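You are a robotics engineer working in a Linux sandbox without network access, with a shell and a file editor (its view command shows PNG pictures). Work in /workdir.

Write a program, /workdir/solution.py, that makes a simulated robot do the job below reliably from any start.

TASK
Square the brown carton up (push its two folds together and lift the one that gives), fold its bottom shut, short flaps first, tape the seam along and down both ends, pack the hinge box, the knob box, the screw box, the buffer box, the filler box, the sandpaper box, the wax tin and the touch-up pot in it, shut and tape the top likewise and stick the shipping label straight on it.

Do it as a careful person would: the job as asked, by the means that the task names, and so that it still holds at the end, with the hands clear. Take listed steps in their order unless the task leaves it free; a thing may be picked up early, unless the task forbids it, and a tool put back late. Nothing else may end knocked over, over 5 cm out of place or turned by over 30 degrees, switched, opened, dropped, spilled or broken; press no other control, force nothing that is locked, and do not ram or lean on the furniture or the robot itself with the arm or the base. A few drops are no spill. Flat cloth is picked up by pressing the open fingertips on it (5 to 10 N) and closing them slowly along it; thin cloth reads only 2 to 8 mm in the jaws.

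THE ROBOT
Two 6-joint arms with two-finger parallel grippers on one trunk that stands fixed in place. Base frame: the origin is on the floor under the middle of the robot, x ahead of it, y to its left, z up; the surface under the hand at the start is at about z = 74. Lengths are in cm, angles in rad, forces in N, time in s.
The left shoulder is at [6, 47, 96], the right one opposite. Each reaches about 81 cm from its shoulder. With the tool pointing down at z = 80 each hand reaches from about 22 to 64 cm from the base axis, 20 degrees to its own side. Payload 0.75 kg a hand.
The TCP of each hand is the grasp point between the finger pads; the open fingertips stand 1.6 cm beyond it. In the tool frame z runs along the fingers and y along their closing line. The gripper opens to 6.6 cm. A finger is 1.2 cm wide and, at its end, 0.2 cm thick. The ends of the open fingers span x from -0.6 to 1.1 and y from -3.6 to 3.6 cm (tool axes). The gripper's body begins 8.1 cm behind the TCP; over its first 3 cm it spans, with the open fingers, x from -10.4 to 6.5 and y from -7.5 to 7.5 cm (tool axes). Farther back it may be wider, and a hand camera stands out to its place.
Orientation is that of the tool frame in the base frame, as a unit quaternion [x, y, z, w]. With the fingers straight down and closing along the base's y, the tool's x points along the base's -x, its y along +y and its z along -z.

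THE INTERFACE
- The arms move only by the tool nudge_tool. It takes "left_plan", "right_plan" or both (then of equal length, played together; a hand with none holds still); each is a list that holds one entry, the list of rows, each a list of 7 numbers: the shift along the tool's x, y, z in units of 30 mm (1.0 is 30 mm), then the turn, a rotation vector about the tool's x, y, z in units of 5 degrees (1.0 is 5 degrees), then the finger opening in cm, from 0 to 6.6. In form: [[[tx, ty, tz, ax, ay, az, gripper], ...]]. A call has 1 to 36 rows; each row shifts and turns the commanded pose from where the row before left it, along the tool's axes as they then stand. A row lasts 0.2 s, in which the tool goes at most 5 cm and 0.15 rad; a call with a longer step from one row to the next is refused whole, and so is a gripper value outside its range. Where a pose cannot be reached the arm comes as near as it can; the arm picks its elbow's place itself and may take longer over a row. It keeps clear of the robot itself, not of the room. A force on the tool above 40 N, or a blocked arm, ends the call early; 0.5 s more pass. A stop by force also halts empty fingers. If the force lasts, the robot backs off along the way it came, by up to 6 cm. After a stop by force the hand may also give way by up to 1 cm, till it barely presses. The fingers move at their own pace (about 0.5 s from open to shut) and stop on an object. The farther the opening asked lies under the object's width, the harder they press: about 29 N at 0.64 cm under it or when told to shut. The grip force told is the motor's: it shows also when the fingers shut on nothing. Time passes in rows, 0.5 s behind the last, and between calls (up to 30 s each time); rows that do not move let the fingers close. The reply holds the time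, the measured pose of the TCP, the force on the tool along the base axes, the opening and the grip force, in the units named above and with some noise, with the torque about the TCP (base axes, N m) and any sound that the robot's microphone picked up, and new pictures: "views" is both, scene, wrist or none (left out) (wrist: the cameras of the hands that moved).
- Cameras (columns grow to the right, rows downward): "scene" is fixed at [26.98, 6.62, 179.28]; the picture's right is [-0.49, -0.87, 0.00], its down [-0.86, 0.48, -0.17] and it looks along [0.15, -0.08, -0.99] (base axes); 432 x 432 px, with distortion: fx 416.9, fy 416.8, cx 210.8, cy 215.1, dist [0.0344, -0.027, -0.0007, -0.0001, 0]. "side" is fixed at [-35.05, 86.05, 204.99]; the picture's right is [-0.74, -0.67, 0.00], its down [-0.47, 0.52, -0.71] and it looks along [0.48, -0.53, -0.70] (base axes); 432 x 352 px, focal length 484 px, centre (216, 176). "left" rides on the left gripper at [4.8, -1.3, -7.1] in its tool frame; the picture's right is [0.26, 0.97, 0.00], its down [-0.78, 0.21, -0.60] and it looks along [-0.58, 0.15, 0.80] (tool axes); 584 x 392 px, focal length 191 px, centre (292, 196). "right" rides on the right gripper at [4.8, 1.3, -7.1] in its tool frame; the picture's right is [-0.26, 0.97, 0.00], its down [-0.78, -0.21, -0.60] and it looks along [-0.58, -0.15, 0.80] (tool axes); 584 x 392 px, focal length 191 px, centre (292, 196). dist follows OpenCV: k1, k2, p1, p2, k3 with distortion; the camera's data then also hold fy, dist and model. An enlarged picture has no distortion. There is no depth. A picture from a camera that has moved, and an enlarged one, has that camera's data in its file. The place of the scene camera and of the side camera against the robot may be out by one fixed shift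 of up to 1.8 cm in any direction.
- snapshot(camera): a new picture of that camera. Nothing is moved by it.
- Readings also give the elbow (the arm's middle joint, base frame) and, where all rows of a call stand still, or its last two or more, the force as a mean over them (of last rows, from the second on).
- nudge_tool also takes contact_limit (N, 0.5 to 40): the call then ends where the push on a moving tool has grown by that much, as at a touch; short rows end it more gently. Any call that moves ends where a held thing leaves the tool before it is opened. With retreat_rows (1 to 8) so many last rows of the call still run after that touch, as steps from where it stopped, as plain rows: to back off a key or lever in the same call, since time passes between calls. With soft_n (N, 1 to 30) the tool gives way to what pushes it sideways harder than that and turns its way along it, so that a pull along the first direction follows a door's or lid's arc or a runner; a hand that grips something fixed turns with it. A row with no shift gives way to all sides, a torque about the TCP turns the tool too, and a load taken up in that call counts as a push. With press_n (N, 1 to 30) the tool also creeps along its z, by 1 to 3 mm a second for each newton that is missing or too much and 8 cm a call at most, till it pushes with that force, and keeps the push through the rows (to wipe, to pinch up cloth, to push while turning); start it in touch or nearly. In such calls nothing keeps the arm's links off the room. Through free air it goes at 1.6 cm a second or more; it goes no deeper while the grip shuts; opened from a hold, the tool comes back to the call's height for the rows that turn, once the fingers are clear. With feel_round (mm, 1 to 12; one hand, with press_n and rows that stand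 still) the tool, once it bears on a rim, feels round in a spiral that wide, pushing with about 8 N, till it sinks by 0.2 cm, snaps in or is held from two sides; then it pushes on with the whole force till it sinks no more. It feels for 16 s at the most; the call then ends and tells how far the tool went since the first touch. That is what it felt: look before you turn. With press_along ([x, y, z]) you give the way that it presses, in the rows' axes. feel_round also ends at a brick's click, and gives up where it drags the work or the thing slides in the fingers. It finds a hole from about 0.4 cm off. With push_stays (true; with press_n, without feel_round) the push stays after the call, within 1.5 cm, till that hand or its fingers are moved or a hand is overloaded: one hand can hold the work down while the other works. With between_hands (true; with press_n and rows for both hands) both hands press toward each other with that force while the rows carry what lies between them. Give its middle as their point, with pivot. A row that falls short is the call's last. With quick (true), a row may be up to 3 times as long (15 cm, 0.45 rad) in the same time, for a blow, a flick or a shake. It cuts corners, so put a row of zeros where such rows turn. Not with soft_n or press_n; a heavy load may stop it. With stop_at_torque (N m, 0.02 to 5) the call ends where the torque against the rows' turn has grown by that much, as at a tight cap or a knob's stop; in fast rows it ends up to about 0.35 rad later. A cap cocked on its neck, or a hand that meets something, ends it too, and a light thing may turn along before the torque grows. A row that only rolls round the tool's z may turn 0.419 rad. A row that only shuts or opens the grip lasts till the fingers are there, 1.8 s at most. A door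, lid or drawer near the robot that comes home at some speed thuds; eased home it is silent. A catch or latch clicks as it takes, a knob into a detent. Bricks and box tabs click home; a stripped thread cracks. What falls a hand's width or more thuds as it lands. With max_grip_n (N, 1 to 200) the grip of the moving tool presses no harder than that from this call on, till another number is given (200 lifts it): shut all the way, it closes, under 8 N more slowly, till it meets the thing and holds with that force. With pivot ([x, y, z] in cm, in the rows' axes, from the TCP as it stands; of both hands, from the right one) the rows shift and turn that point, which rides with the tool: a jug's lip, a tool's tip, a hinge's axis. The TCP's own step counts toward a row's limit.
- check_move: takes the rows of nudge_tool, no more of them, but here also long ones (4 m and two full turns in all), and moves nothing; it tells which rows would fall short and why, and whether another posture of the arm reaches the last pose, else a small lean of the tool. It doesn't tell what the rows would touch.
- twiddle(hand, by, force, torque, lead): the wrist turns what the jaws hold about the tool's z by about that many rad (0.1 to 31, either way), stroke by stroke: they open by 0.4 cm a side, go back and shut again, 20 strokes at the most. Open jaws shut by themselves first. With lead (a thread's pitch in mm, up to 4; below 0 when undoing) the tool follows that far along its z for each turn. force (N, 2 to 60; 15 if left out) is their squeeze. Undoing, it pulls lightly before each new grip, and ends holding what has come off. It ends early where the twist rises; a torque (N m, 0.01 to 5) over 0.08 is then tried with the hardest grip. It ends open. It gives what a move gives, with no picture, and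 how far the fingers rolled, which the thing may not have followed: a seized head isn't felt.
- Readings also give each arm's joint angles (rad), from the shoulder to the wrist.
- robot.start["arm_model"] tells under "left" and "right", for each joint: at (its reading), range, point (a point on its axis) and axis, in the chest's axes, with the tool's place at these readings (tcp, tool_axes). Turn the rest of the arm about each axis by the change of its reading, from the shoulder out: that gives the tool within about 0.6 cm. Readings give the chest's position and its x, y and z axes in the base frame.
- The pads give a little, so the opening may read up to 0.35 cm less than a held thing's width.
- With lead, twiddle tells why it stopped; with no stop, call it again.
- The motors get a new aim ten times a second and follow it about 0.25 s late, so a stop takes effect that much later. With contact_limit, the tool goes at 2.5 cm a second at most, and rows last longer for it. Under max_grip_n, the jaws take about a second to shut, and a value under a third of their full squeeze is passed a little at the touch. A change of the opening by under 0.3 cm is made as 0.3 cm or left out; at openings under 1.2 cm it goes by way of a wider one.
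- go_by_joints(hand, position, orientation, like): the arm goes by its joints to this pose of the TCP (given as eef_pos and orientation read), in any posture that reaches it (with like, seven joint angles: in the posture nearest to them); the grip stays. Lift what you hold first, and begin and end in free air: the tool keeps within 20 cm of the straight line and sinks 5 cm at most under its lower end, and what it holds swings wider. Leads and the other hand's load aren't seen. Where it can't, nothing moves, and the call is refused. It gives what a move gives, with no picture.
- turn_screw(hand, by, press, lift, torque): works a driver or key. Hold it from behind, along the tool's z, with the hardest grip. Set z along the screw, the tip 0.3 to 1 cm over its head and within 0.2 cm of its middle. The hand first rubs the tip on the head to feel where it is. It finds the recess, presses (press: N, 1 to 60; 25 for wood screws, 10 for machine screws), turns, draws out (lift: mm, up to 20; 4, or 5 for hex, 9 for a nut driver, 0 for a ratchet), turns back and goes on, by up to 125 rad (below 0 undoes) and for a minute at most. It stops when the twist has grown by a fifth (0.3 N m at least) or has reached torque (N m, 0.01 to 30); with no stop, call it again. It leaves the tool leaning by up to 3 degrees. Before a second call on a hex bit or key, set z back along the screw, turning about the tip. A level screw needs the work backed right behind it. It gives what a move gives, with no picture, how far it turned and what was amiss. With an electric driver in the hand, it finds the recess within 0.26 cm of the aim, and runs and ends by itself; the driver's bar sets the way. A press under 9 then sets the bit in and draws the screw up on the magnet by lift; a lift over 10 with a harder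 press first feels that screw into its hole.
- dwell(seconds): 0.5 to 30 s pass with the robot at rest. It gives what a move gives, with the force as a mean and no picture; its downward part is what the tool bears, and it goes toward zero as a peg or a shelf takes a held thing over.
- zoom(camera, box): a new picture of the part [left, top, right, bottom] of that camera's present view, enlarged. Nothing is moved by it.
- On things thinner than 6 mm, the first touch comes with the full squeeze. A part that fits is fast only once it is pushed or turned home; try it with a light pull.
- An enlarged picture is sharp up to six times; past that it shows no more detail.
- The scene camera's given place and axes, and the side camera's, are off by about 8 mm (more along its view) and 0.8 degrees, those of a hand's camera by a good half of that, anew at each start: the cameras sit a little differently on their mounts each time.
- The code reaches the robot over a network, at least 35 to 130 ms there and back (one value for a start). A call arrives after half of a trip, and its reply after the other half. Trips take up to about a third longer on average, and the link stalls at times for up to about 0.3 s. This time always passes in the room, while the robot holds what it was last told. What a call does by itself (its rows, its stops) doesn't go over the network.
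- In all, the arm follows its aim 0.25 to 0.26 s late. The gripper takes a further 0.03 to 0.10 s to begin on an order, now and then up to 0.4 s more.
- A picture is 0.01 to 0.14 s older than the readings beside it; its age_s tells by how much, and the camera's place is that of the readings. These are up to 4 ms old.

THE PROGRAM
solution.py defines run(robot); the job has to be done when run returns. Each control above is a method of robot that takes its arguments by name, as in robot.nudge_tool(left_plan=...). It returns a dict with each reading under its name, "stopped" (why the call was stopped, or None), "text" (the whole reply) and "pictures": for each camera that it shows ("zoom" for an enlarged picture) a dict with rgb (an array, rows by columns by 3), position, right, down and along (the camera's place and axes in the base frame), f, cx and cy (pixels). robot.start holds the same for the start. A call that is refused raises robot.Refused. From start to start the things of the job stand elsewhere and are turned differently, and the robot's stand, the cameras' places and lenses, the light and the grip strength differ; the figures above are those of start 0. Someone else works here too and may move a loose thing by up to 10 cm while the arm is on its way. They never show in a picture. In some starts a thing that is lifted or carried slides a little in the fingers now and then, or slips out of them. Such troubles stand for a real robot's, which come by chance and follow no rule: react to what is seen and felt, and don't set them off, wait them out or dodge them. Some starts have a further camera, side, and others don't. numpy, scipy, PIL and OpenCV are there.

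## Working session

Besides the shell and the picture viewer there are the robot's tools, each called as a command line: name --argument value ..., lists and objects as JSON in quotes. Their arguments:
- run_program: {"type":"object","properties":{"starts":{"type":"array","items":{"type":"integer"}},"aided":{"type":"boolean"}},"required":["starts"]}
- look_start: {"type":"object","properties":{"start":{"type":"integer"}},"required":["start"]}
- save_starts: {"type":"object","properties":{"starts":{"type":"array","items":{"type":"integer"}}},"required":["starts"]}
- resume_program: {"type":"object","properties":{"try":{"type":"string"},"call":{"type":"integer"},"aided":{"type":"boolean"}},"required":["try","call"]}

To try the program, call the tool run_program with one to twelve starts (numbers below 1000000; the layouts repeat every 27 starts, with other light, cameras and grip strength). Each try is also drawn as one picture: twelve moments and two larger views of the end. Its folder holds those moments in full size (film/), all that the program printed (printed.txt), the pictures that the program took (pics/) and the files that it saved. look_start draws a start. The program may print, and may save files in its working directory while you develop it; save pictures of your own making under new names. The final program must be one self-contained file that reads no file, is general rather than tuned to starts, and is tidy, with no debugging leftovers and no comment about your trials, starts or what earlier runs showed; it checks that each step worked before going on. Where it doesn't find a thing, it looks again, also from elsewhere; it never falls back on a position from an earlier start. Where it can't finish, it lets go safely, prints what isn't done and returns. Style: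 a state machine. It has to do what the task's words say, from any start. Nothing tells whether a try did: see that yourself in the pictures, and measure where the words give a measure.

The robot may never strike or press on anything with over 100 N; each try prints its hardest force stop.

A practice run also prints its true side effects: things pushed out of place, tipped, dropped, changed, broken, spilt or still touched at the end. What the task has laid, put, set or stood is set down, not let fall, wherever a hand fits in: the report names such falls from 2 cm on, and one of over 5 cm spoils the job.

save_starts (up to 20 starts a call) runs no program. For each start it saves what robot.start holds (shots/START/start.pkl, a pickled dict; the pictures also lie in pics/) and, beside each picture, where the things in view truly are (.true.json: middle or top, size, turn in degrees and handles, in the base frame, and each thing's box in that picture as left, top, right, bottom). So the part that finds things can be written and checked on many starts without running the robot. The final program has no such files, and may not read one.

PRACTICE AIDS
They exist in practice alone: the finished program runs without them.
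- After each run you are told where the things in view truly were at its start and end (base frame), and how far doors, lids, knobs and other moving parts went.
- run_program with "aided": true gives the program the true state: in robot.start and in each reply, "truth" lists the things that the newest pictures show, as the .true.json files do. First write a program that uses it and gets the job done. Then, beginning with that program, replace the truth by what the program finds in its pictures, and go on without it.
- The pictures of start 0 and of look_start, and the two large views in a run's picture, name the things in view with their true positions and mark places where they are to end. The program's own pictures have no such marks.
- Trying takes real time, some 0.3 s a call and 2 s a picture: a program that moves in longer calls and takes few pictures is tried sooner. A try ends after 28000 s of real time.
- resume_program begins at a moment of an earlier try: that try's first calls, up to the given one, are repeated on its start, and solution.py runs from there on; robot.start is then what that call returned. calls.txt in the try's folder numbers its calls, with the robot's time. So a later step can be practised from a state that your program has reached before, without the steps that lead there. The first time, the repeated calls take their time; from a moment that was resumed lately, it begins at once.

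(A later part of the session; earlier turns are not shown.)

```bash
cd /workdir && ls && ls exp src runs | head -100 && cat src/a_base.py
```

```text
__pycache__
ba.py
cal.py
dry.py
exp
h1.py
lag.py
lag2.py
lag3.py
lg.py
mk.sh
pics
rect.py
res.py
runs
shots
solution.py
src
start0
tools.py
v
exp:
e1.py
e10.py
e11.py
e12.py
e13.py
e14.py
e15.py
e2.py
e3.py
e4.py
e4b.py
e5.py
e6.py
e7.py
e7b.py
e8.py
e9.py
g.py

runs:
002_start1
004_start2
005_start2
006_start2
007_start1
007_start2
008_start2
009_start4
010_start2
011_start2
012_start16
012_start26
013_start2
014_start2
015_start2
016_start2
017_start2
018_start2
019_start2
020_start2
021_start2
022_start2
023_start2
024_start2
025_start2
026_start2
027_start2
028_start2
029_start2
030_start2
031_start2
032_start2
033_start2
034_start2
035_start2
036_start2
037_start2
038_start2
039_start2
040_start2

src:
a_base.py
b_shapes.py
dev.py
kin.py
x0.py
"""Square up, tape, pack, seal and label the brown carton. Lengths in cm, base frame."""
import re

import cv2
import numpy as np
from scipy.ndimage import map_coordinates
from scipy.spatial.transform import Rotation

LEFT, RIGHT = "left", "right"
SIDE = {LEFT: -1, RIGHT: 1}
TABLE = 74.0
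TIP = 1.6
OPEN = 6.6


class Trouble(Exception):
    """A step that could not be done or did not work."""


# ---------------------------------------------------------------- geometry

def vec(*values):
    return np.array(values, float)


EX, EY, EZ = np.eye(3)


def unit(v):
    return np.asarray(v, float) / np.linalg.norm(v)


def turn(axis, degrees):
    return cv2.Rodrigues(unit(axis) * np.radians(degrees))[0]


def rx(degrees):
    c, s = np.cos(np.radians(degrees)), np.sin(np.radians(degrees))
    return np.array([[1, 0, 0], [0, c, -s], [0, s, c]])


def ry(degrees):
    c, s = np.cos(np.radians(degrees)), np.sin(np.radians(degrees))
    return np.array([[c, 0, s], [0, 1, 0], [-s, 0, c]])


def rz(degrees):
    c, s = np.cos(np.radians(degrees)), np.sin(np.radians(degrees))
    return np.array([[c, -s, 0], [s, c, 0], [0, 0, 1]])


def sind(degrees):
    return np.sin(np.radians(degrees))


def cosd(degrees):
    return np.cos(np.radians(degrees))


def heading(v):
    return np.degrees(np.arctan2(v[1], v[0]))


def wrap(degrees, period=360):
    return (degrees + period / 2) % period - period / 2


def rotvec(R):
    return Rotation.from_matrix(R).as_rotvec()


def from_rotvec(v):
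    return cv2.Rodrigues(np.array(v, float))[0]


def axes(z, x):
    """The rotation with this z axis whose x axis is nearest to x."""
    z = unit(z)
    x = unit(np.asarray(x, float) - z * np.dot(x, z))
    return np.c_[x, np.cross(z, x), z]


DOWN = axes(-EZ, -EX)


class Pose:
    def __init__(self, p=(0, 0, 0), R=np.eye(3)):
        self.p, self.R = np.array(p, float), np.array(R, float)

    def __matmul__(self, other):
        if isinstance(other, Pose):
            return Pose(self.p + self.R @ other.p, self.R @ other.R)
        return np.asarray(other, float) @ self.R.T + self.p

    def __add__(self, shift):
        return Pose(self.p + shift, self.R)

    def inv(self):
        return Pose(-self.R.T @ self.p, self.R.T)

    def ahead(self, cm):
        return self + self.R[:, 2] * cm

    def toward(self, other, part):
        return Pose(self.p + (other.p - self.p) * part, self.R @ from_rotvec(rotvec(self.R.T @ other.R) * part))

    def gap(self, other):
        """Distance in cm and angle in degrees to the other pose."""
        cosine = np.clip((np.trace(self.R.T @ other.R) - 1) / 2, -1, 1)
        return np.linalg.norm(self.p - other.p), np.degrees(np.arccos(cosine))


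def tip_at(point, R):
    """The tool pose that has its fingertips at the point."""
    return Pose(point, R).ahead(-TIP)


def on_table(x, y, yaw):
    return Pose((x, y, TABLE), rz(yaw))


# ---------------------------------------------------------------- kinematics (joint angles in degrees)

UPPER_ARM = vec(6, 0, 30)
FOREARM, HAND = 30.0, 20.0
JOINT_LOW = vec(-175, -104, 2, -175, -105, -175)
JOINT_HIGH = vec(175, 70, 178, 175, 126, 175)
FLANGE = np.array([[0, 0, 1], [0, 1, 0], [-1, 0, 0.0]])


def shoulder(hand):
    return vec(6, -47 * SIDE[hand], 96)


def chain(hand, q):
    """Elbow, wrist and tool pose at these joint angles."""
    s = SIDE[hand]
    upper = rz(s * q[0]) @ ry(q[1])
    fore = upper @ ry(q[2] - 90)
    elbow = shoulder(hand) + upper @ UPPER_ARM
    wrist = elbow + fore[:, 0] * FOREARM
    last = fore @ rx(s * q[3]) @ ry(q[4]) @ rx(s * q[5])
    return elbow, wrist, Pose(wrist + last[:, 0] * HAND, last @ FLANGE)


def forward(hand, q):
    return chain(hand, q)[2]


def postures(hand, pose):
    """Both wrist postures for a tool pose, and how many cm of stretch the arm has to spare."""
    s = SIDE[hand]
    w = pose.p - pose.R[:, 2] * HAND - shoulder(hand)
    d, upper = np.linalg.norm(w), np.linalg.norm(UPPER_ARM)
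    bend = np.arctan2(UPPER_ARM[0], UPPER_ARM[2])
    lift = np.arccos(np.clip((upper ** 2 + d * d - FOREARM ** 2) / (2 * upper * d), -1, 1))
    fold = np.arccos(np.clip((d * d - upper ** 2 - FOREARM ** 2) / (2 * upper * FOREARM), -1, 1))
    arm = np.degrees([s * np.arctan2(w[1], w[0]), np.arctan2(np.hypot(w[0], w[1]), w[2]) - lift - bend, fold + bend])
    M = (rz(s * arm[0]) @ ry(arm[1] + arm[2] - 90)).T @ pose.R @ FLANGE.T
    found = [np.r_[arm, np.degrees([s * np.arctan2(f * M[1, 0], -f * M[2, 0]), f * np.arccos(np.clip(M[0, 0], -1, 1)),
                                    s * np.arctan2(f * M[0, 1], f * M[0, 2])])] for f in (1, -1)]
    return found, upper + FOREARM - d


def inverse(hand, pose, near):
    """The joint angles for a tool pose that continue from `near`."""
    found = [near + wrap(q - near) for q in postures(hand, pose)[0]]
    return min(found, key=lambda q: np.abs(q - near).sum())


def slack(q):
    """Degrees left to the nearest joint limit, the stretched elbow counting as one."""
    return min((q - JOINT_LOW).min(), (JOINT_HIGH - q).min(), q[2] - 28)


def sag_and_friction(hand, q):
    """By how many degrees gravity pulls the joints off their command and friction holds them back."""
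    elbow, wrist, tool = chain(hand, q)
    outward = rz(SIDE[hand] * q[0])[:, 0]
    load = (0.5 * elbow + 0.6 * wrist + 0.3 * tool.p - 1.4 * shoulder(hand)) @ outward / 50
    return vec(0, 1.16 * load - 0.4, 0, 0, 0.1, 0), vec(0.15, 0.33 + 0.79 * abs(load), 0.55, 0.3, 0.3, 0.3)


# ---------------------------------------------------------------- motion

class Arm:
    """One arm: its calibration, where it is and what it has been told."""

    def __init__(self, hand, reading):
        self.hand = hand
        self.offsets = np.zeros(6)
        self.mount = Pose()
        self.way = np.zeros(6)
        self.bias = np.zeros(6)
        self.traits = np.tile(vec(0, 1), (6, 1))
        self.doubt = np.tile(np.diag([0.2, 0.3]) ** 2, (6, 1, 1))
        self.read(reading)
        self.grip = min(OPEN, self.opening)
        self.command = self.reported
        self.aim = self.joints.copy()

    def read(self, reading):
        name = self.hand + "_"
        self.joints = np.degrees(np.array(reading[name + "joint angles"])[[0, 1, 3, 4, 5, 6]])
        self.reported = Pose(reading[name + "eef_pos"], Rotation.from_quat(reading[name + "orientation"]).as_matrix())
        self.opening = reading[name + "opening"]
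        self.force = np.array(reading[name + "force"])

    @property
    def q(self):
        return self.joints + self.offsets

    @property
    def pose(self):
        """Where the tool truly is."""
        return forward(self.hand, self.q)

    @property
    def goal(self):
        """Where the tool was last sent."""
        return forward(self.hand, self.aim + self.offsets)

    @property
    def tip(self):
        return self.pose.ahead(TIP).p

    def lag(self, q):
        """How far the joints rest from their command, given the way they last moved."""
        sag, friction = sag_and_friction(self.hand, q)
        return sag + self.traits[:, 0] - self.way * friction * self.traits[:, 1]

    def learn(self):
        """After a move through free air: refines each joint's sag and friction."""
        friction = sag_and_friction(self.hand, self.joints)[1]
        for j, miss in enumerate(self.joints - self.aim + self.bias):
            if abs(self.way[j]) == 1 and abs(miss) < 1.3:
                row = vec(1, -self.way[j] * friction[j])
                gain = self.doubt[j] @ row / (row @ self.doubt[j] @ row + 0.25 ** 2)
                self.traits[j] += gain * miss
                self.doubt[j] += np.diag([0.04, 0.02]) ** 2 - np.outer(gain, row @ self.doubt[j])

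    def resting_command(self):
        """The command under which the arm would rest where it is."""
        return forward(self.hand, self.joints - self.lag(self.joints))

    def commands(self, path):
        """Tool commands that lead the joints along a path of true joint angles, in spite of friction."""
        poses = []
        for q in path:
            q = q - self.offsets
            self.way = np.clip(self.way + (q - self.aim) / 0.15, -1, 1)
            self.bias *= np.exp(-np.abs(q - self.aim).max() / 25)
            self.aim = q
            poses.append(forward(self.hand, q - self.lag(q) - self.bias))
        return poses


class Motion:
    """Moves one or both hands along paths of true tool poses."""

    def __init__(self, robot):
        self.robot = robot
        self.reply = robot.start
        self.arms = {hand: Arm(hand, robot.start) for hand in SIDE}

    def take(self, reply):
        self.reply = reply
        for arm in self.arms.values():
            arm.read(reply)
        return reply

    def play(self, commands, **options):
        """Sends tool commands row by row; returns why the robot stopped, or None."""
        rows = {hand: [] for hand in commands}
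        ends = {hand: [self.arms[hand].command] for hand in commands}
        for step in zip(*commands.values()):
            gaps = [ends[hand][-1].gap(pose) for hand, pose in zip(commands, step)]
            parts = int(max(max(cm / 4.8, angle / 8.3) for cm, angle in gaps)) + 1
            for hand, pose in zip(commands, step):
                first = ends[hand][-1]
                for k in range(1, parts + 1):
                    ends[hand].append(first.toward(pose, k / parts))
                    change = ends[hand][-2].inv() @ ends[hand][-1]
                    rows[hand].append([*(change.p / 3), *(np.degrees(rotvec(change.R)) / 5), self.arms[hand].grip])
        count = len(next(iter(rows.values())))
        size = -(-count // -(-count // 36))
        for first in range(0, count, size):
            plans = {hand + "_plan": [np.array(rows[hand][first:first + size]).tolist()] for hand in rows}
            reply = self.take(self.robot.nudge_tool(**plans, **options))
            short = re.search(r".*out of reach.*", reply["text"])
            stopped = reply["stopped"] or short and short.group()
            if stopped:
                self.resume(stopped, {hand: poses[first:first + size + 1] for hand, poses in ends.items()})
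                return stopped
        for hand in commands:
            self.arms[hand].command = ends[hand][-1]
        return None

    def resume(self, why, ends):
        """Finds where the commands stand after a stop."""
        row = re.search(r"row (\d+)", why)
        for hand, poses in ends.items():
            arm = self.arms[hand]
            k = min(int(row.group(1)), len(poses) - 1) if row else 0
            arm.command = arm.reported
            if "out of reach" in why:
                arm.command = arm.resting_command() if hand + " hand out of reach" in self.reply["text"] else poses[k]
            elif row and "row's line" in why:
                way = poses[k].p - poses[k - 1].p
                arm.command = poses[k]
                if np.linalg.norm(way) > 0.02:
                    arm.command = poses[k] + unit(way) * (unit(way) @ (arm.reported.p - poses[k].p))
            arm.aim = arm.joints.copy()

    def trace(self, paths, free=True, **options):
        """Follows paths of true joint angles, one row for each entry; `free` if nothing pushes back."""
        joints = np.stack([np.vstack([self.arms[hand].aim + self.arms[hand].offsets, path])
                           for hand, path in paths.items()])
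        parts = np.ceil(np.abs(np.diff(joints, axis=1)).max(axis=(0, 2)) / 11 + 1e-6).astype(int)
        stopped = self.play({hand: self.arms[hand].commands(
            [q for a, b, n in zip(path, path[1:], parts) for q in np.linspace(a, b, n + 1)[1:]])
            for hand, path in zip(paths, joints)}, **options)
        if free and not stopped:
            for hand in paths:
                self.arms[hand].learn()
        return stopped

    def move(self, speed=3.0, spin=7.0, **options):
        """Goes straight through the tool poses given as left= and right=, at `speed` cm a row."""
        legs = {hand: options.pop(hand) for hand in SIDE if hand in options}
        legs = {hand: [self.arms[hand].goal] + ([way] if isinstance(way, Pose) else list(way))
                for hand, way in legs.items()}
        paths = {hand: [self.arms[hand].aim + self.arms[hand].offsets] for hand in legs}
        for k in range(max(map(len, legs.values())) - 1):
            pairs = {hand: (way[min(k, len(way) - 1)], way[min(k + 1, len(way) - 1)]) for hand, way in legs.items()}
            gaps = [a.gap(b) for a, b in pairs.values()]
            count = max(1, int(np.ceil(max(max(cm / speed, angle / spin) for cm, angle in gaps) - 1e-3)))
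            for hand, (a, b) in pairs.items():
                for i in range(1, count + 1):
                    paths[hand].append(inverse(hand, a.toward(b, i / count), paths[hand][-1]))
        return self.trace({hand: path[1:] for hand, path in paths.items()}, **options)

    def swing(self, **options):
        """Goes by the joints to the true joint angles given as left= and right=."""
        goals = {hand: options.pop(hand) for hand in SIDE if hand in options}
        starts = {hand: self.arms[hand].aim + self.arms[hand].offsets for hand in goals}
        count = max(int(np.max(np.abs(goals[hand] - starts[hand]) / vec(4, 4, 5, 7, 7, 8))) + 1 for hand in goals)
        return self.trace({hand: np.linspace(starts[hand], goals[hand], count + 1)[1:] for hand in goals}, **options)

    def settle(self, *hands, within=0.25, tries=3):
        """In free air: takes out what is left between each tool and its goal."""
        for _ in range(tries):
            commands = {}
            for hand in hands:
                arm = self.arms[hand]
                cm, angle = arm.pose.gap(arm.goal)
                error = arm.joints - arm.aim
                if cm > 1.5 or angle > 3:
                    arm.command = arm.resting_command()
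                    arm.bias = np.zeros(6)
                elif cm > within or angle > 5 * within:
                    arm.bias = np.clip(arm.bias + 0.8 * error, -2, 2)
                else:
                    continue
                arm.way = np.where(np.abs(error) > 0.3, -0.8 * np.sign(error), arm.way)
                commands[hand] = arm.commands([arm.aim + arm.offsets] * 2)
            if not commands:
                return
            self.play(commands)

    def jaws(self, rows=3, **options):
        """Sets the finger openings given as left= and right=."""
        hands = [hand for hand in SIDE if hand in options]
        for hand in hands:
            self.arms[hand].grip = options.pop(hand)
        return self.play({hand: [self.arms[hand].command] * rows for hand in hands}, **options)
```

```bash
cd /workdir && cat src/b_shapes.py src/dev.py exp/g.py exp/e15.py dry.py res.py mk.sh tools.py
```

```text
# ---------------------------------------------------------------- shapes

LONG, WIDE, HIGH, FLAP = 12.15, 8.65, 5.05, 8.5


class Block:
    """An upright or tilted box, for keeping clear of it."""

    def __init__(self, name, pose, half):
        self.name, self.pose, self.half = name, pose, np.array(half, float)

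    def distance(self, points):
        out = np.abs(self.pose.inv() @ points) - self.half
        return np.linalg.norm(np.maximum(out, 0), axis=-1) + np.minimum(out.max(axis=-1), 0)


def lofted(*sections):
    """Points on a body given by cross-sections (z, x low, x high, y low, y high)."""
    sections = np.array(sections, float)
    points = []
    for a, b in zip(sections, sections[1:]):
        for z, x0, x1, y0, y1 in np.linspace(a, b, int(np.abs(b - a).max() / 1.2) + 2):
            points += [(x, y, z) for x in np.linspace(x0, x1, int((x1 - x0) / 1.3) + 2)
                       for y in np.linspace(y0, y1, int((y1 - y0) / 1.3) + 2)]
    return np.unique(np.round(points, 2), axis=0)


FINGER = lofted((TIP, -0.4, 0.9, 0, 0.15), (-4, -2.4, 2.6, 0.45, 2.4), (-5.5, -2.9, 2.9, 0.55, 2.6), (-7.5, -2, 2, 0.7, 2.6))
BODY = {"rail": lofted((-7.5, -2, 2, -7.6, 7.6), (-10.3, -2.4, 2.4, -7.6, 7.6)),
        "wrist": lofted((-8.8, -3.9, 3.2, -2.2, 2.2), (-13.6, -3.9, 3, -2.5, 2.5), (-22, -3, 3, -3, 3)),
        "housing": lofted((-9.7, -10.4, -10, -2.3, 2.3), (-11.4, -11.4, -4, -2.3, 2.3),
                          (-12.3, -11.8, -4, -2.3, 2.3), (-14.2, -8.2, -4, -2.3, 2.3)),
        "camera": lofted((-7, 3, 6.1, -2.4, 2.4), (-9.2, 3, 6.1, -2.4, 2.4))}


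def fingers(opening):
    one = FINGER + EY * opening / 2
    return np.vstack([one, one * vec(1, -1, 1)])


def flap_pose(top, end, side, degrees):
    """Frame on the hinge of the flap at an end or a side (-1 or 1): z along the flap, x out of its outer face."""
    hinge = Pose(vec(side * WIDE, end * LONG, 0.3 * abs(side)), rz(heading((side, end))))
    return top @ hinge @ Pose(R=ry(-degrees))


def carton_blocks(top, short=(0, 0), long=(0, 0)):
    """Walls and upper flaps of the squared carton; `top` lies in its mouth with y along the seam."""
    blocks = []
    for (end, side), degrees in zip(((-1, 0), (1, 0), (0, -1), (0, 1)), (*short, *long)):
        width = LONG if side else WIDE - 0.4
        name = f"{'long' if side else 'short'} {end + side:+d}"
        blocks.append(Block("wall " + name, flap_pose(top, end, side, 0).ahead(-HIGH), (0.15, width, HIGH)))
        blocks.append(Block("flap " + name, flap_pose(top, end, side, degrees).ahead(FLAP / 2), (0.15, width, FLAP / 2)))
    return blocks


ROLLER, ROLLER_RADIUS = vec(14.1, -5.15, 0), 1.2
ROLL, ROLL_RADIUS = vec(3.85, 0.7, 0), 5.3
GUN = np.vstack([[ROLL + ROLL_RADIUS * rz(a)[:, 0] + z * EZ for a in range(0, 360, 12) for z in (-2.9, 0, 2.5)],
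                 [vec(x, -1.7 + y, z) for x in np.arange(-14.4, -1.5, 1.2) for y in (-1.1, 1.1) for z in (-1.7, 1.7)]])


# ---- development helpers
import pickle, time, os
import sys,types
_mod=types.ModuleType('devmod'); sys.modules['devmod']=_mod
for _k,_v in list(globals().items()):
    if isinstance(_v,type) and _v.__module__==__name__: _v.__module__='devmod'; setattr(_mod,_k,_v)
np.set_printoptions(precision=2,suppress=True,linewidth=200)
DRY=bool(os.environ.get('DRY'))
LOG=open('log.txt','w',buffering=1)
def say(*a): print(*a,file=LOG)
CAL={2:(vec(-0.74,-0.03,0.66,2.06,-1.1,0.43),vec(0.83,1.08,-0.31,-3.9,-0.82,3.78))}
class Rec:
    def __init__(s,robot):
        s.r=robot; s.start=robot.start; s.Refused=robot.Refused; s.n=0; s.truth={}; s.calls=[]; s.see(robot.start)
    def see(s,r):
        for t in r.get('truth') or []: s.truth[t['name']]=dict(t,n=s.n)
    def __getattr__(s,name):
        f=getattr(s.r,name)
        def g(**k):
            r=f(**k); s.n+=1; s.see(r); return r
        return g
def parts(arm):
    f=fingers(arm.grip); d=dict(BODY,finger=f[f[:,2]<-.5])
    if getattr(arm,'held',None) is not None: d['held']=arm.held
    return d
class DevMotion(Motion):
    world=None
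    def trace(s,paths,**o):
        w=[]
        for h,p in paths.items():
            p=np.array(p); sl=[slack(q) for q in p]; k=int(np.argmin(sl))
            if sl[k]<3 or p[:,2].max()>163: w.append('%s slack %.0f at %d/%d q=%s'%(h,sl[k],k,len(p),np.round(p[k])))
            if np.abs(p[:,4]).min()<12: w.append('%s singular %.0f'%(h,np.abs(p[:,4]).min()))
        if DRY:
            n=len(p); low={}
            for k in range(n):
                W=[Block('slab',Pose((0,0,70)),(15.5,70,13.5)),Block('table',Pose((70,0,70)),(48,100,4))]+(s.world(k/max(n-1,1)) if callable(s.world) else s.world or [])
                pts={}
                for h,a in s.arms.items():
                    P=forward(h,paths[h][k]) if h in paths else a.goal
                    pts[h]={nm:P@x for nm,x in parts(a).items()}
                    if h in paths:
                        for nm,x in pts[h].items():
                            for B in W:
                                d=B.distance(x).min()
                                if d<low.get((h,nm,B.name),(.6,))[0]: low[h,nm,B.name]=(d,k)
                from scipy.spatial import cKDTree
                for nm,x in pts[LEFT].items():
                    for n2,y in pts[RIGHT].items():
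                        if np.linalg.norm(x.mean(0)-y.mean(0))<25:
                            d=cKDTree(x).query(y)[0].min()
                            if d<low.get(('hands',nm,n2),(1.5,))[0]: low['hands',nm,n2]=(d,k)
            w+=['%s %s/%s %.1f at %d/%d'%(*key,*v,n) for key,v in low.items()]
        if w: say('  WARN','; '.join(w))
        return super().trace(paths,**o)
    def play(s,commands,**o):
        if DRY:
            for h in commands:
                a=s.arms[h]; a.joints=a.aim.copy(); a.command=commands[h][-1]; a.reported=forward(h,a.joints); a.opening=a.grip
            s.robot.n+=1; say(s.robot.n,*['%s tip %s q %s'%(h[0],np.round(s.arms[h].tip,1),np.round(s.arms[h].q).astype(int)) for h in commands]); return
        r=super().play(commands,**o)
        t=''
        for h in commands:
            a=s.arms[h]; t+=' %s tip %s err %s F %s g %.2f'%(h[0],np.round(a.tip,1),np.round(a.pose.p-a.goal.p,1),np.round(a.force).astype(int),a.opening)
            s.robot.calls.append(dict(n=s.robot.n,h=h,q=a.joints,qc=inverse(h,a.command,a.joints),aim=a.aim,way=a.way.copy(),F=a.force,g=a.opening,stop=r,bias=a.bias.copy()))
        extra=[l for l in s.reply['text'].split('\n') if not re.match(r'(left|right)_(eef_pos|orientation|force|wrist_torque|opening|gripper_force|joint angles|elbow):|chest|clock|stops so|(left|right) joints allow',l)]
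        say(s.robot.n,s.reply['clock'],re.sub(r'\[ +','[',re.sub(' +',' ',t)),*extra)
        s.dump()
        if r and 'row\'s line' not in r and getattr(s,'strict',True): raise Trouble(r)
        return r
    def dump(s):
        with open('state.pkl','ab') as f: pickle.dump((s.robot.n,{h:dict(vars(a)) for h,a in s.arms.items()},getattr(s,'extra',None)),f)
        pickle.dump(s.robot.calls,open('calls.pkl','wb'))
class _U(pickle.Unpickler):
    def find_class(s,m,n): return globals()[n] if n in globals() and not m.startswith('numpy') else super().find_class(m,n)
def restore(m,run,n):
    f=open('/workdir/runs/%s/state.pkl'%run,'rb'); best=None
    try:
        while 1:
            e=_U(f).load()
            if e[0]<=n: best=e
    except EOFError: pass
    for h,d in best[1].items(): vars(m.arms[h]).update(d)
    m.robot.n=n; m.extra=best[2]
def angles(m):
    t=m.robot.truth; n=m.robot.n
    say('   ',' | '.join('%s %.0f'%(k.replace('brown carton ',''),v['now']) for k,v in sorted(t.items()) if 'now' in v and v['n']==n),
        *['%s %s yaw %s tilt %s'%(k,t[k]['centre'],t[k]['yaw'],t[k]['tilt']) for k in('brown carton','red tape gun') if k in t and t[k]['n']==n])
def look(m,P=None,half=25,cam='scene'):
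    if DRY: return
    if cam=='side' and cam not in m.sc: return
    if P is None: r=m.robot.snapshot(camera=cam)
    else:
        sc=m.sc[cam]; q=np.array(P)-sc['position']; d=q@sc['along']; u=sc['cx']+sc['f']*(q@sc['right'])/d; v=sc['cy']+sc['f']*(q@sc['down'])/d; w=sc['f']*half/d
        H,W=sc['rgb'].shape[:2]; w=min(w,H/2); u=np.clip(u,w,W-w); v=np.clip(v,w,H-w)
        r=m.robot.zoom(camera=cam,box=[int(u-w),int(v-w),int(u+w),int(v+w)])
    angles(m); return r
def begin(robot,start,run=None,n=0):
    m=DevMotion(Rec(robot)); m.sc=pickle.load(open('/workdir/shots/%d/start.pkl'%start,'rb'))['pictures']
    if run:
        restore(m,run,n)
        if not DRY: m.take(robot.start) if 'clock' in robot.start else 0
    else:
        for h,o in zip((LEFT,RIGHT),CAL[start]): m.arms[h].offsets=o
    if DRY: robot.m=m
    return m,m.arms[LEFT],m.arms[RIGHT]
def series(m,key,waits,cam='scene'):
    if DRY: return
    out=[]; clock=m.reply['clock']
    for w in waits:
        if w: clock=m.robot.dwell(seconds=w)['clock']
        r=m.robot.snapshot(camera=cam); clock+=.13
        out.append('%.1f:'%clock+'/'.join('%.0f'%t['now'] for k in key for t in r['truth'] if t['name']=='brown carton '+k))
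    say('series',key,*out)
HOLD=Pose((-4.26,-2.37,-.46),axes((.66,.01,-.75),(-.75,0,-.66)))
def gun(C,y,z,theta,x=0):
    """roller centre at (x,y,z) of C, handle theta from the vertical toward +y"""
    Rg=rx(-theta)@np.c_[-EZ,-EY,-EX]
    return C@Pose(vec(x,y,z)-Rg@ROLLER,Rg)@HOLD
def endtool(h,t): s=SIDE[h]; return axes((0,s*sind(t),-cosd(t)),(0,-s,0))
def run(robot):
    m,L,R=begin(robot,2,'040_start2',113)
    C=Pose((38.9,-9.85,92.6),rz(-10)); c=C.p
    m.world=carton_blocks(C,(90,90),(90,90))
    def go(*way,**k):
        m.move(right=[gun(C,y,z+.6,th) for y,z,th in way],free=False,**k)
        say('     roller',C.inv()@R.pose@HOLD.inv()@ROLLER-vec(0,0,.6))
    go((0,.2,-12),(3,.2,-12),speed=.6)
    look(m,c+vec(0,-4,0),10)
    m.move(left=[L.goal+vec(0,0,4),L.goal+vec(0,12,12)])
    look(m,c+vec(0,-4,0),14)
    go((5,4,-12),speed=.6)
    look(m,c+vec(0,2,0),10);look(m,c+vec(0,2,0),10,'side')
    go((8,1.5,-30),speed=.6,spin=3)
    look(m,c+vec(0,2,0),10)
    go((8,2.5,-45),speed=.6,spin=3)
    look(m,c+vec(0,2,0),10)
    go((10,5,-65),speed=.6,spin=3)
    look(m,c+vec(0,2,0),10)
    go((10,12,-65),speed=1,spin=3)
    look(m,c+vec(0,2,0),14);look(m,c+vec(0,2,0),14,'side')
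import os,sys,runpy,pickle
os.environ['DRY']='1'
class R:
    start=pickle.load(open('/workdir/shots/%s/start.pkl'%(sys.argv[2] if len(sys.argv)>2 else 2),'rb'))
    class Refused(Exception): pass
    def __getattr__(s,n): return lambda **k: dict(s.start)
os.makedirs('/tmp/dry',exist_ok=True); os.chdir('/tmp/dry')
try: runpy.run_path('/workdir/solution.py')['run'](R())
finally:
    L=open('log.txt').read().split('\n')
    if len(sys.argv)>1 and sys.argv[1]=='v': print('\n'.join(L))
    else: print('\n'.join(l+' -> '+L[i+1] for i,l in enumerate(L) if 'WARN' in l) or 'dry ok',len(L))
from tools import *
r=max(glob.glob('runs/*'),key=os.path.getmtime) if len(sys.argv)<5 else 'runs/'+sys.argv[4]
os.path.exists('v/a.png') and os.remove('v/a.png'); print(r); print(open(r+'/log.txt').read())
ps=[p for p in pics(r,sys.argv[3] if len(sys.argv)>3 else '*') if '/000_' not in p]
if ps: show(ps,int(sys.argv[1]) if len(sys.argv)>1 else 4,float(sys.argv[2]) if len(sys.argv)>2 else 1)
#!/bin/bash
cat src/[a-c]_*.py src/dev.py "$@" > solution.py; python3 -m py_compile solution.py
import pickle, json, numpy as np, cv2
from PIL import Image
def st(i): return pickle.load(open(f'shots/{i}/start.pkl','rb'))
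def truth(i):
    import glob
    out={}
    for f in sorted(glob.glob(f'shots/{i}/pics/*.true.json')):
        for t in json.load(open(f))['things']: out.setdefault(t['name'],t)
    return out
def save(name,img,s=1):
    if s!=1: img=cv2.resize(img,None,fx=s,fy=s,interpolation=cv2.INTER_CUBIC)
    Image.fromarray(img).save('v/'+name+'.png')
def mont(ims,cols):
    h=max(i.shape[0] for i in ims); w=max(i.shape[1] for i in ims)
    rows=(len(ims)+cols-1)//cols
    M=np.zeros((h*rows,w*cols,3),np.uint8)
    for k,i in enumerate(ims): M[k//cols*h:k//cols*h+i.shape[0],k%cols*w:k%cols*w+i.shape[1]]=i
    return M
import glob, sys, os
def lastrun():
    return sorted(glob.glob('runs/*'))[-1]
def pic(path):
    d=json.load(open(path[:-4]+'.json')); d={k:(np.array(v) if isinstance(v,list) else v) for k,v in d.items()}
    d['rgb']=np.array(Image.open(path).convert('RGB')); return d
def pics(run,pat='*'): return sorted(glob.glob(f'{run}/pics/{pat}.png'))
def show(paths,cols=3,s=1,name='a'):
    ims=[]
    for p in paths:
        im=np.array(Image.open(p).convert('RGB'))
        if s!=1: im=cv2.resize(im,None,fx=s,fy=s,interpolation=cv2.INTER_AREA if s<1 else cv2.INTER_CUBIC)
        cv2.putText(im,os.path.basename(p)[:-4],(3,14),0,0.5,(255,255,0),1); ims.append(im)
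    save(name,mont(ims,cols))
```

resume_program --try "040_start2" --call 113 --aided true

```text
start 2: the program ran to its end; ended at 288 s after 16 calls; force stops 0; side effects: kit gun on the floor; picture: runs/041_start2/film.png
truly, at the start (base frame, cm): brown carton middle [41.0, -3.5, 74.2], turned -90.0 degrees; hinge box middle [37.1, 13.9, 75.8], turned -92.0 degrees; brown carton inside top [36.5, -3.5, 82.8], turned -90.0 degrees; knob box middle [27.5, 25.7, 76.0], turned 158.0 degrees; screw box middle [65.2, 21.4, 75.4], turned -83.0 degrees; buffer box middle [35.7, 29.5, 75.1], turned -169.0 degrees; filler box middle [52.3, 16.1, 75.1], turned -78.0 degrees; sandpaper box middle [47.8, 30.5, 75.2], turned -45.0 degrees; wax tin middle [61.5, -5.5, 75.3], turned -15.0 degrees; touch-up pot middle [36.5, 22.1, 76.0], turned -11.0 degrees; shipping label middle [65.5, -28.0, 81.5], turned -90.0 degrees; brown carton back bottom flap middle [31.6, -20.5, 75.2], turned to 0.0 degrees (shut 90.0, open 0.0); brown carton front bottom flap middle [31.6, -3.5, 74.2], turned to 0.0 degrees (shut 90.0, open 0.0); end rail middle [39.0, 42.5, 84.3], turned -90.0 degrees; brown carton left bottom flap middle [32.0, 0.0, 74.9], turned to 0.0 degrees (shut 90.0, open 0.0); brown carton back wall middle [41.0, -20.5, 75.2], turned to 178.0 degrees (shut 90.0, open 0.0)
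truly, at the end (base frame, cm): brown carton middle [30.4, -8.3, 87.6], turned -100.0 degrees; hinge box middle [37.1, 13.9, 75.8], turned -92.0 degrees; brown carton inside top [38.9, -9.8, 92.1], turned -100.0 degrees; knob box middle [27.5, 25.7, 76.0], turned 158.0 degrees; screw box middle [65.2, 21.4, 75.4], turned -83.0 degrees; buffer box middle [35.7, 29.5, 75.1], turned -169.0 degrees; filler box middle [52.3, 16.1, 75.1], turned -78.0 degrees; sandpaper box middle [47.8, 30.5, 75.2], turned -45.0 degrees; wax tin middle [61.5, -5.5, 75.3], turned -15.0 degrees; touch-up pot middle [36.5, 22.1, 76.0], turned -11.0 degrees; shipping label middle [65.5, -28.0, 81.5], turned -90.0 degrees; brown carton back bottom flap middle [44.1, -10.8, 95.4], turned to 52.0 degrees (shut 90.0, open 0.0); brown carton front bottom flap middle [33.8, -8.9, 95.3], turned to 53.2 degrees (shut 90.0, open 0.0); brown carton right bottom flap middle [37.5, -17.6, 92.4], turned to 89.4 degrees (shut 90.0, open 0.0); brown carton left bottom flap middle [40.3, -2.1, 92.3], turned to 90.1 degrees (shut 90.0, open 0.0); brown carton left wall middle [41.1, 2.1, 87.6], turned to 89.7 degrees (shut 90.0, open 0.0)
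truly, parts that move: brown carton back bottom flap turns from 90 (shut) to 0 (open) degrees: 0 at the start, 0 to 88.2 on the way, 52 at the end; brown carton front bottom flap turns from 90 (shut) to 0 (open) degrees: 0 at the start, 0 to 90.2 on the way, 53.2 at the end; brown carton left bottom flap turns from 90 (shut) to 0 (open) degrees: 0 at the start, 0 to 90.2 on the way, 90.1 at the end; brown carton back wall turns from 90 (shut) to 0 (open) degrees: 178 at the start, 89.9 to 178 on the way, 90.3 at the end; brown carton left wall turns from 90 (shut) to 0 (open) degrees: 89.9 at the start, 89.7 to 90.1 on the way, 89.7 at the end; brown carton right bottom flap turns from 90 (shut) to 0 (open) degrees: 89.9 at the start, 89.4 to 89.9 on the way, 89.4 at the end; brown carton right wall turns from 90 (shut) to 0 (open) degrees: 89.7 at the start, 89.7 to 89.7 on the way, 89.7 at the end
```

```bash
cd /workdir && python3 res.py 4 0.8
```

```text
runs/041_start2
114 273.5  r tip [40.7 -13.6 110.3] err [0.8 -0.2 0.6] F [-3 -6 -4] g 0.00
     roller [1.06 3.3  0.89]
    back bottom flap 82 | back wall 90 | front bottom flap 85 | left bottom flap 90 | left wall 90 brown carton [30.5, -8.4, 87.6] yaw -100.0 tilt 90
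116 275.7  l tip [40. 9. 105.3] err [-0.2 0. 2.3] F [8 -6 2] g 6.55
    back bottom flap 52 | front bottom flap 53 | left bottom flap 90 | left wall 90 | right bottom flap 89 | right wall 90 brown carton [30.4, -8.3, 87.6] yaw -100.0 tilt 90
118 278.1  r tip [40.9 -11.6 114.1] err [0.6 -0.2 0.5] F [-3 -7 -5] g 0.00
     roller [0.81 5.17 4.61]
    back bottom flap 52 | back wall 90 | front bottom flap 53 | left bottom flap 90 | left wall 90 | right bottom flap 89 brown carton [30.4, -8.3, 87.6] yaw -100.0 tilt 90
    back bottom flap 52 | back wall 90 | front bottom flap 53 | left bottom flap 90 | left wall 90 | right bottom flap 89 brown carton [30.4, -8.3, 87.6] yaw -100.0 tilt 90
121 281.0  r tip [40.5 -13.3 108.2] err [0.5 -0.1 -0.1] F [3 6 2] g 0.00
     roller [0.7  7.93 1.38]
    back bottom flap 52 | front bottom flap 53 | left bottom flap 90 | left wall 90 | right bottom flap 89 | right wall 90 brown carton [30.4, -8.3, 87.6] yaw -100.0 tilt 90
123 283.2  r tip [39.8 -16.3 105.7] err [0.4 -0.1 -0.3] F [3 5 0] g 0.00
     roller [0.47 7.97 2.2 ]
    back bottom flap 52 | front bottom flap 53 | left bottom flap 90 | left wall 90 | right bottom flap 89 | right wall 90 brown carton [30.4, -8.3, 87.6] yaw -100.0 tilt 90
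125 285.4  r tip [39.5 -17. 102.8] err [0.1 -0.1 -0.1] F [1 -1 4] g 0.00
     roller [0.16 9.89 4.82]
    back bottom flap 52 | back wall 90 | front bottom flap 53 | left bottom flap 90 | right bottom flap 89 | right wall 90 brown carton [30.4, -8.3, 87.6] yaw -100.0 tilt 90
127 287.6  r tip [39.8 -16.8 110. ] err [0.4 0.1 0. ] F [0 1 -3] g 0.00
     roller [ 0.46 10.12 11.98]
    back bottom flap 52 | front bottom flap 53 | left bottom flap 90 | left wall 90 | right bottom flap 89 | right wall 90 brown carton [30.4, -8.3, 87.6] yaw -100.0 tilt 90
    back bottom flap 52 | front bottom flap 53 | left bottom flap 90 | left wall 90 | right bottom flap 89 | right wall 90 brown carton [30.4, -8.3, 87.6] yaw -100.0 tilt 90
```

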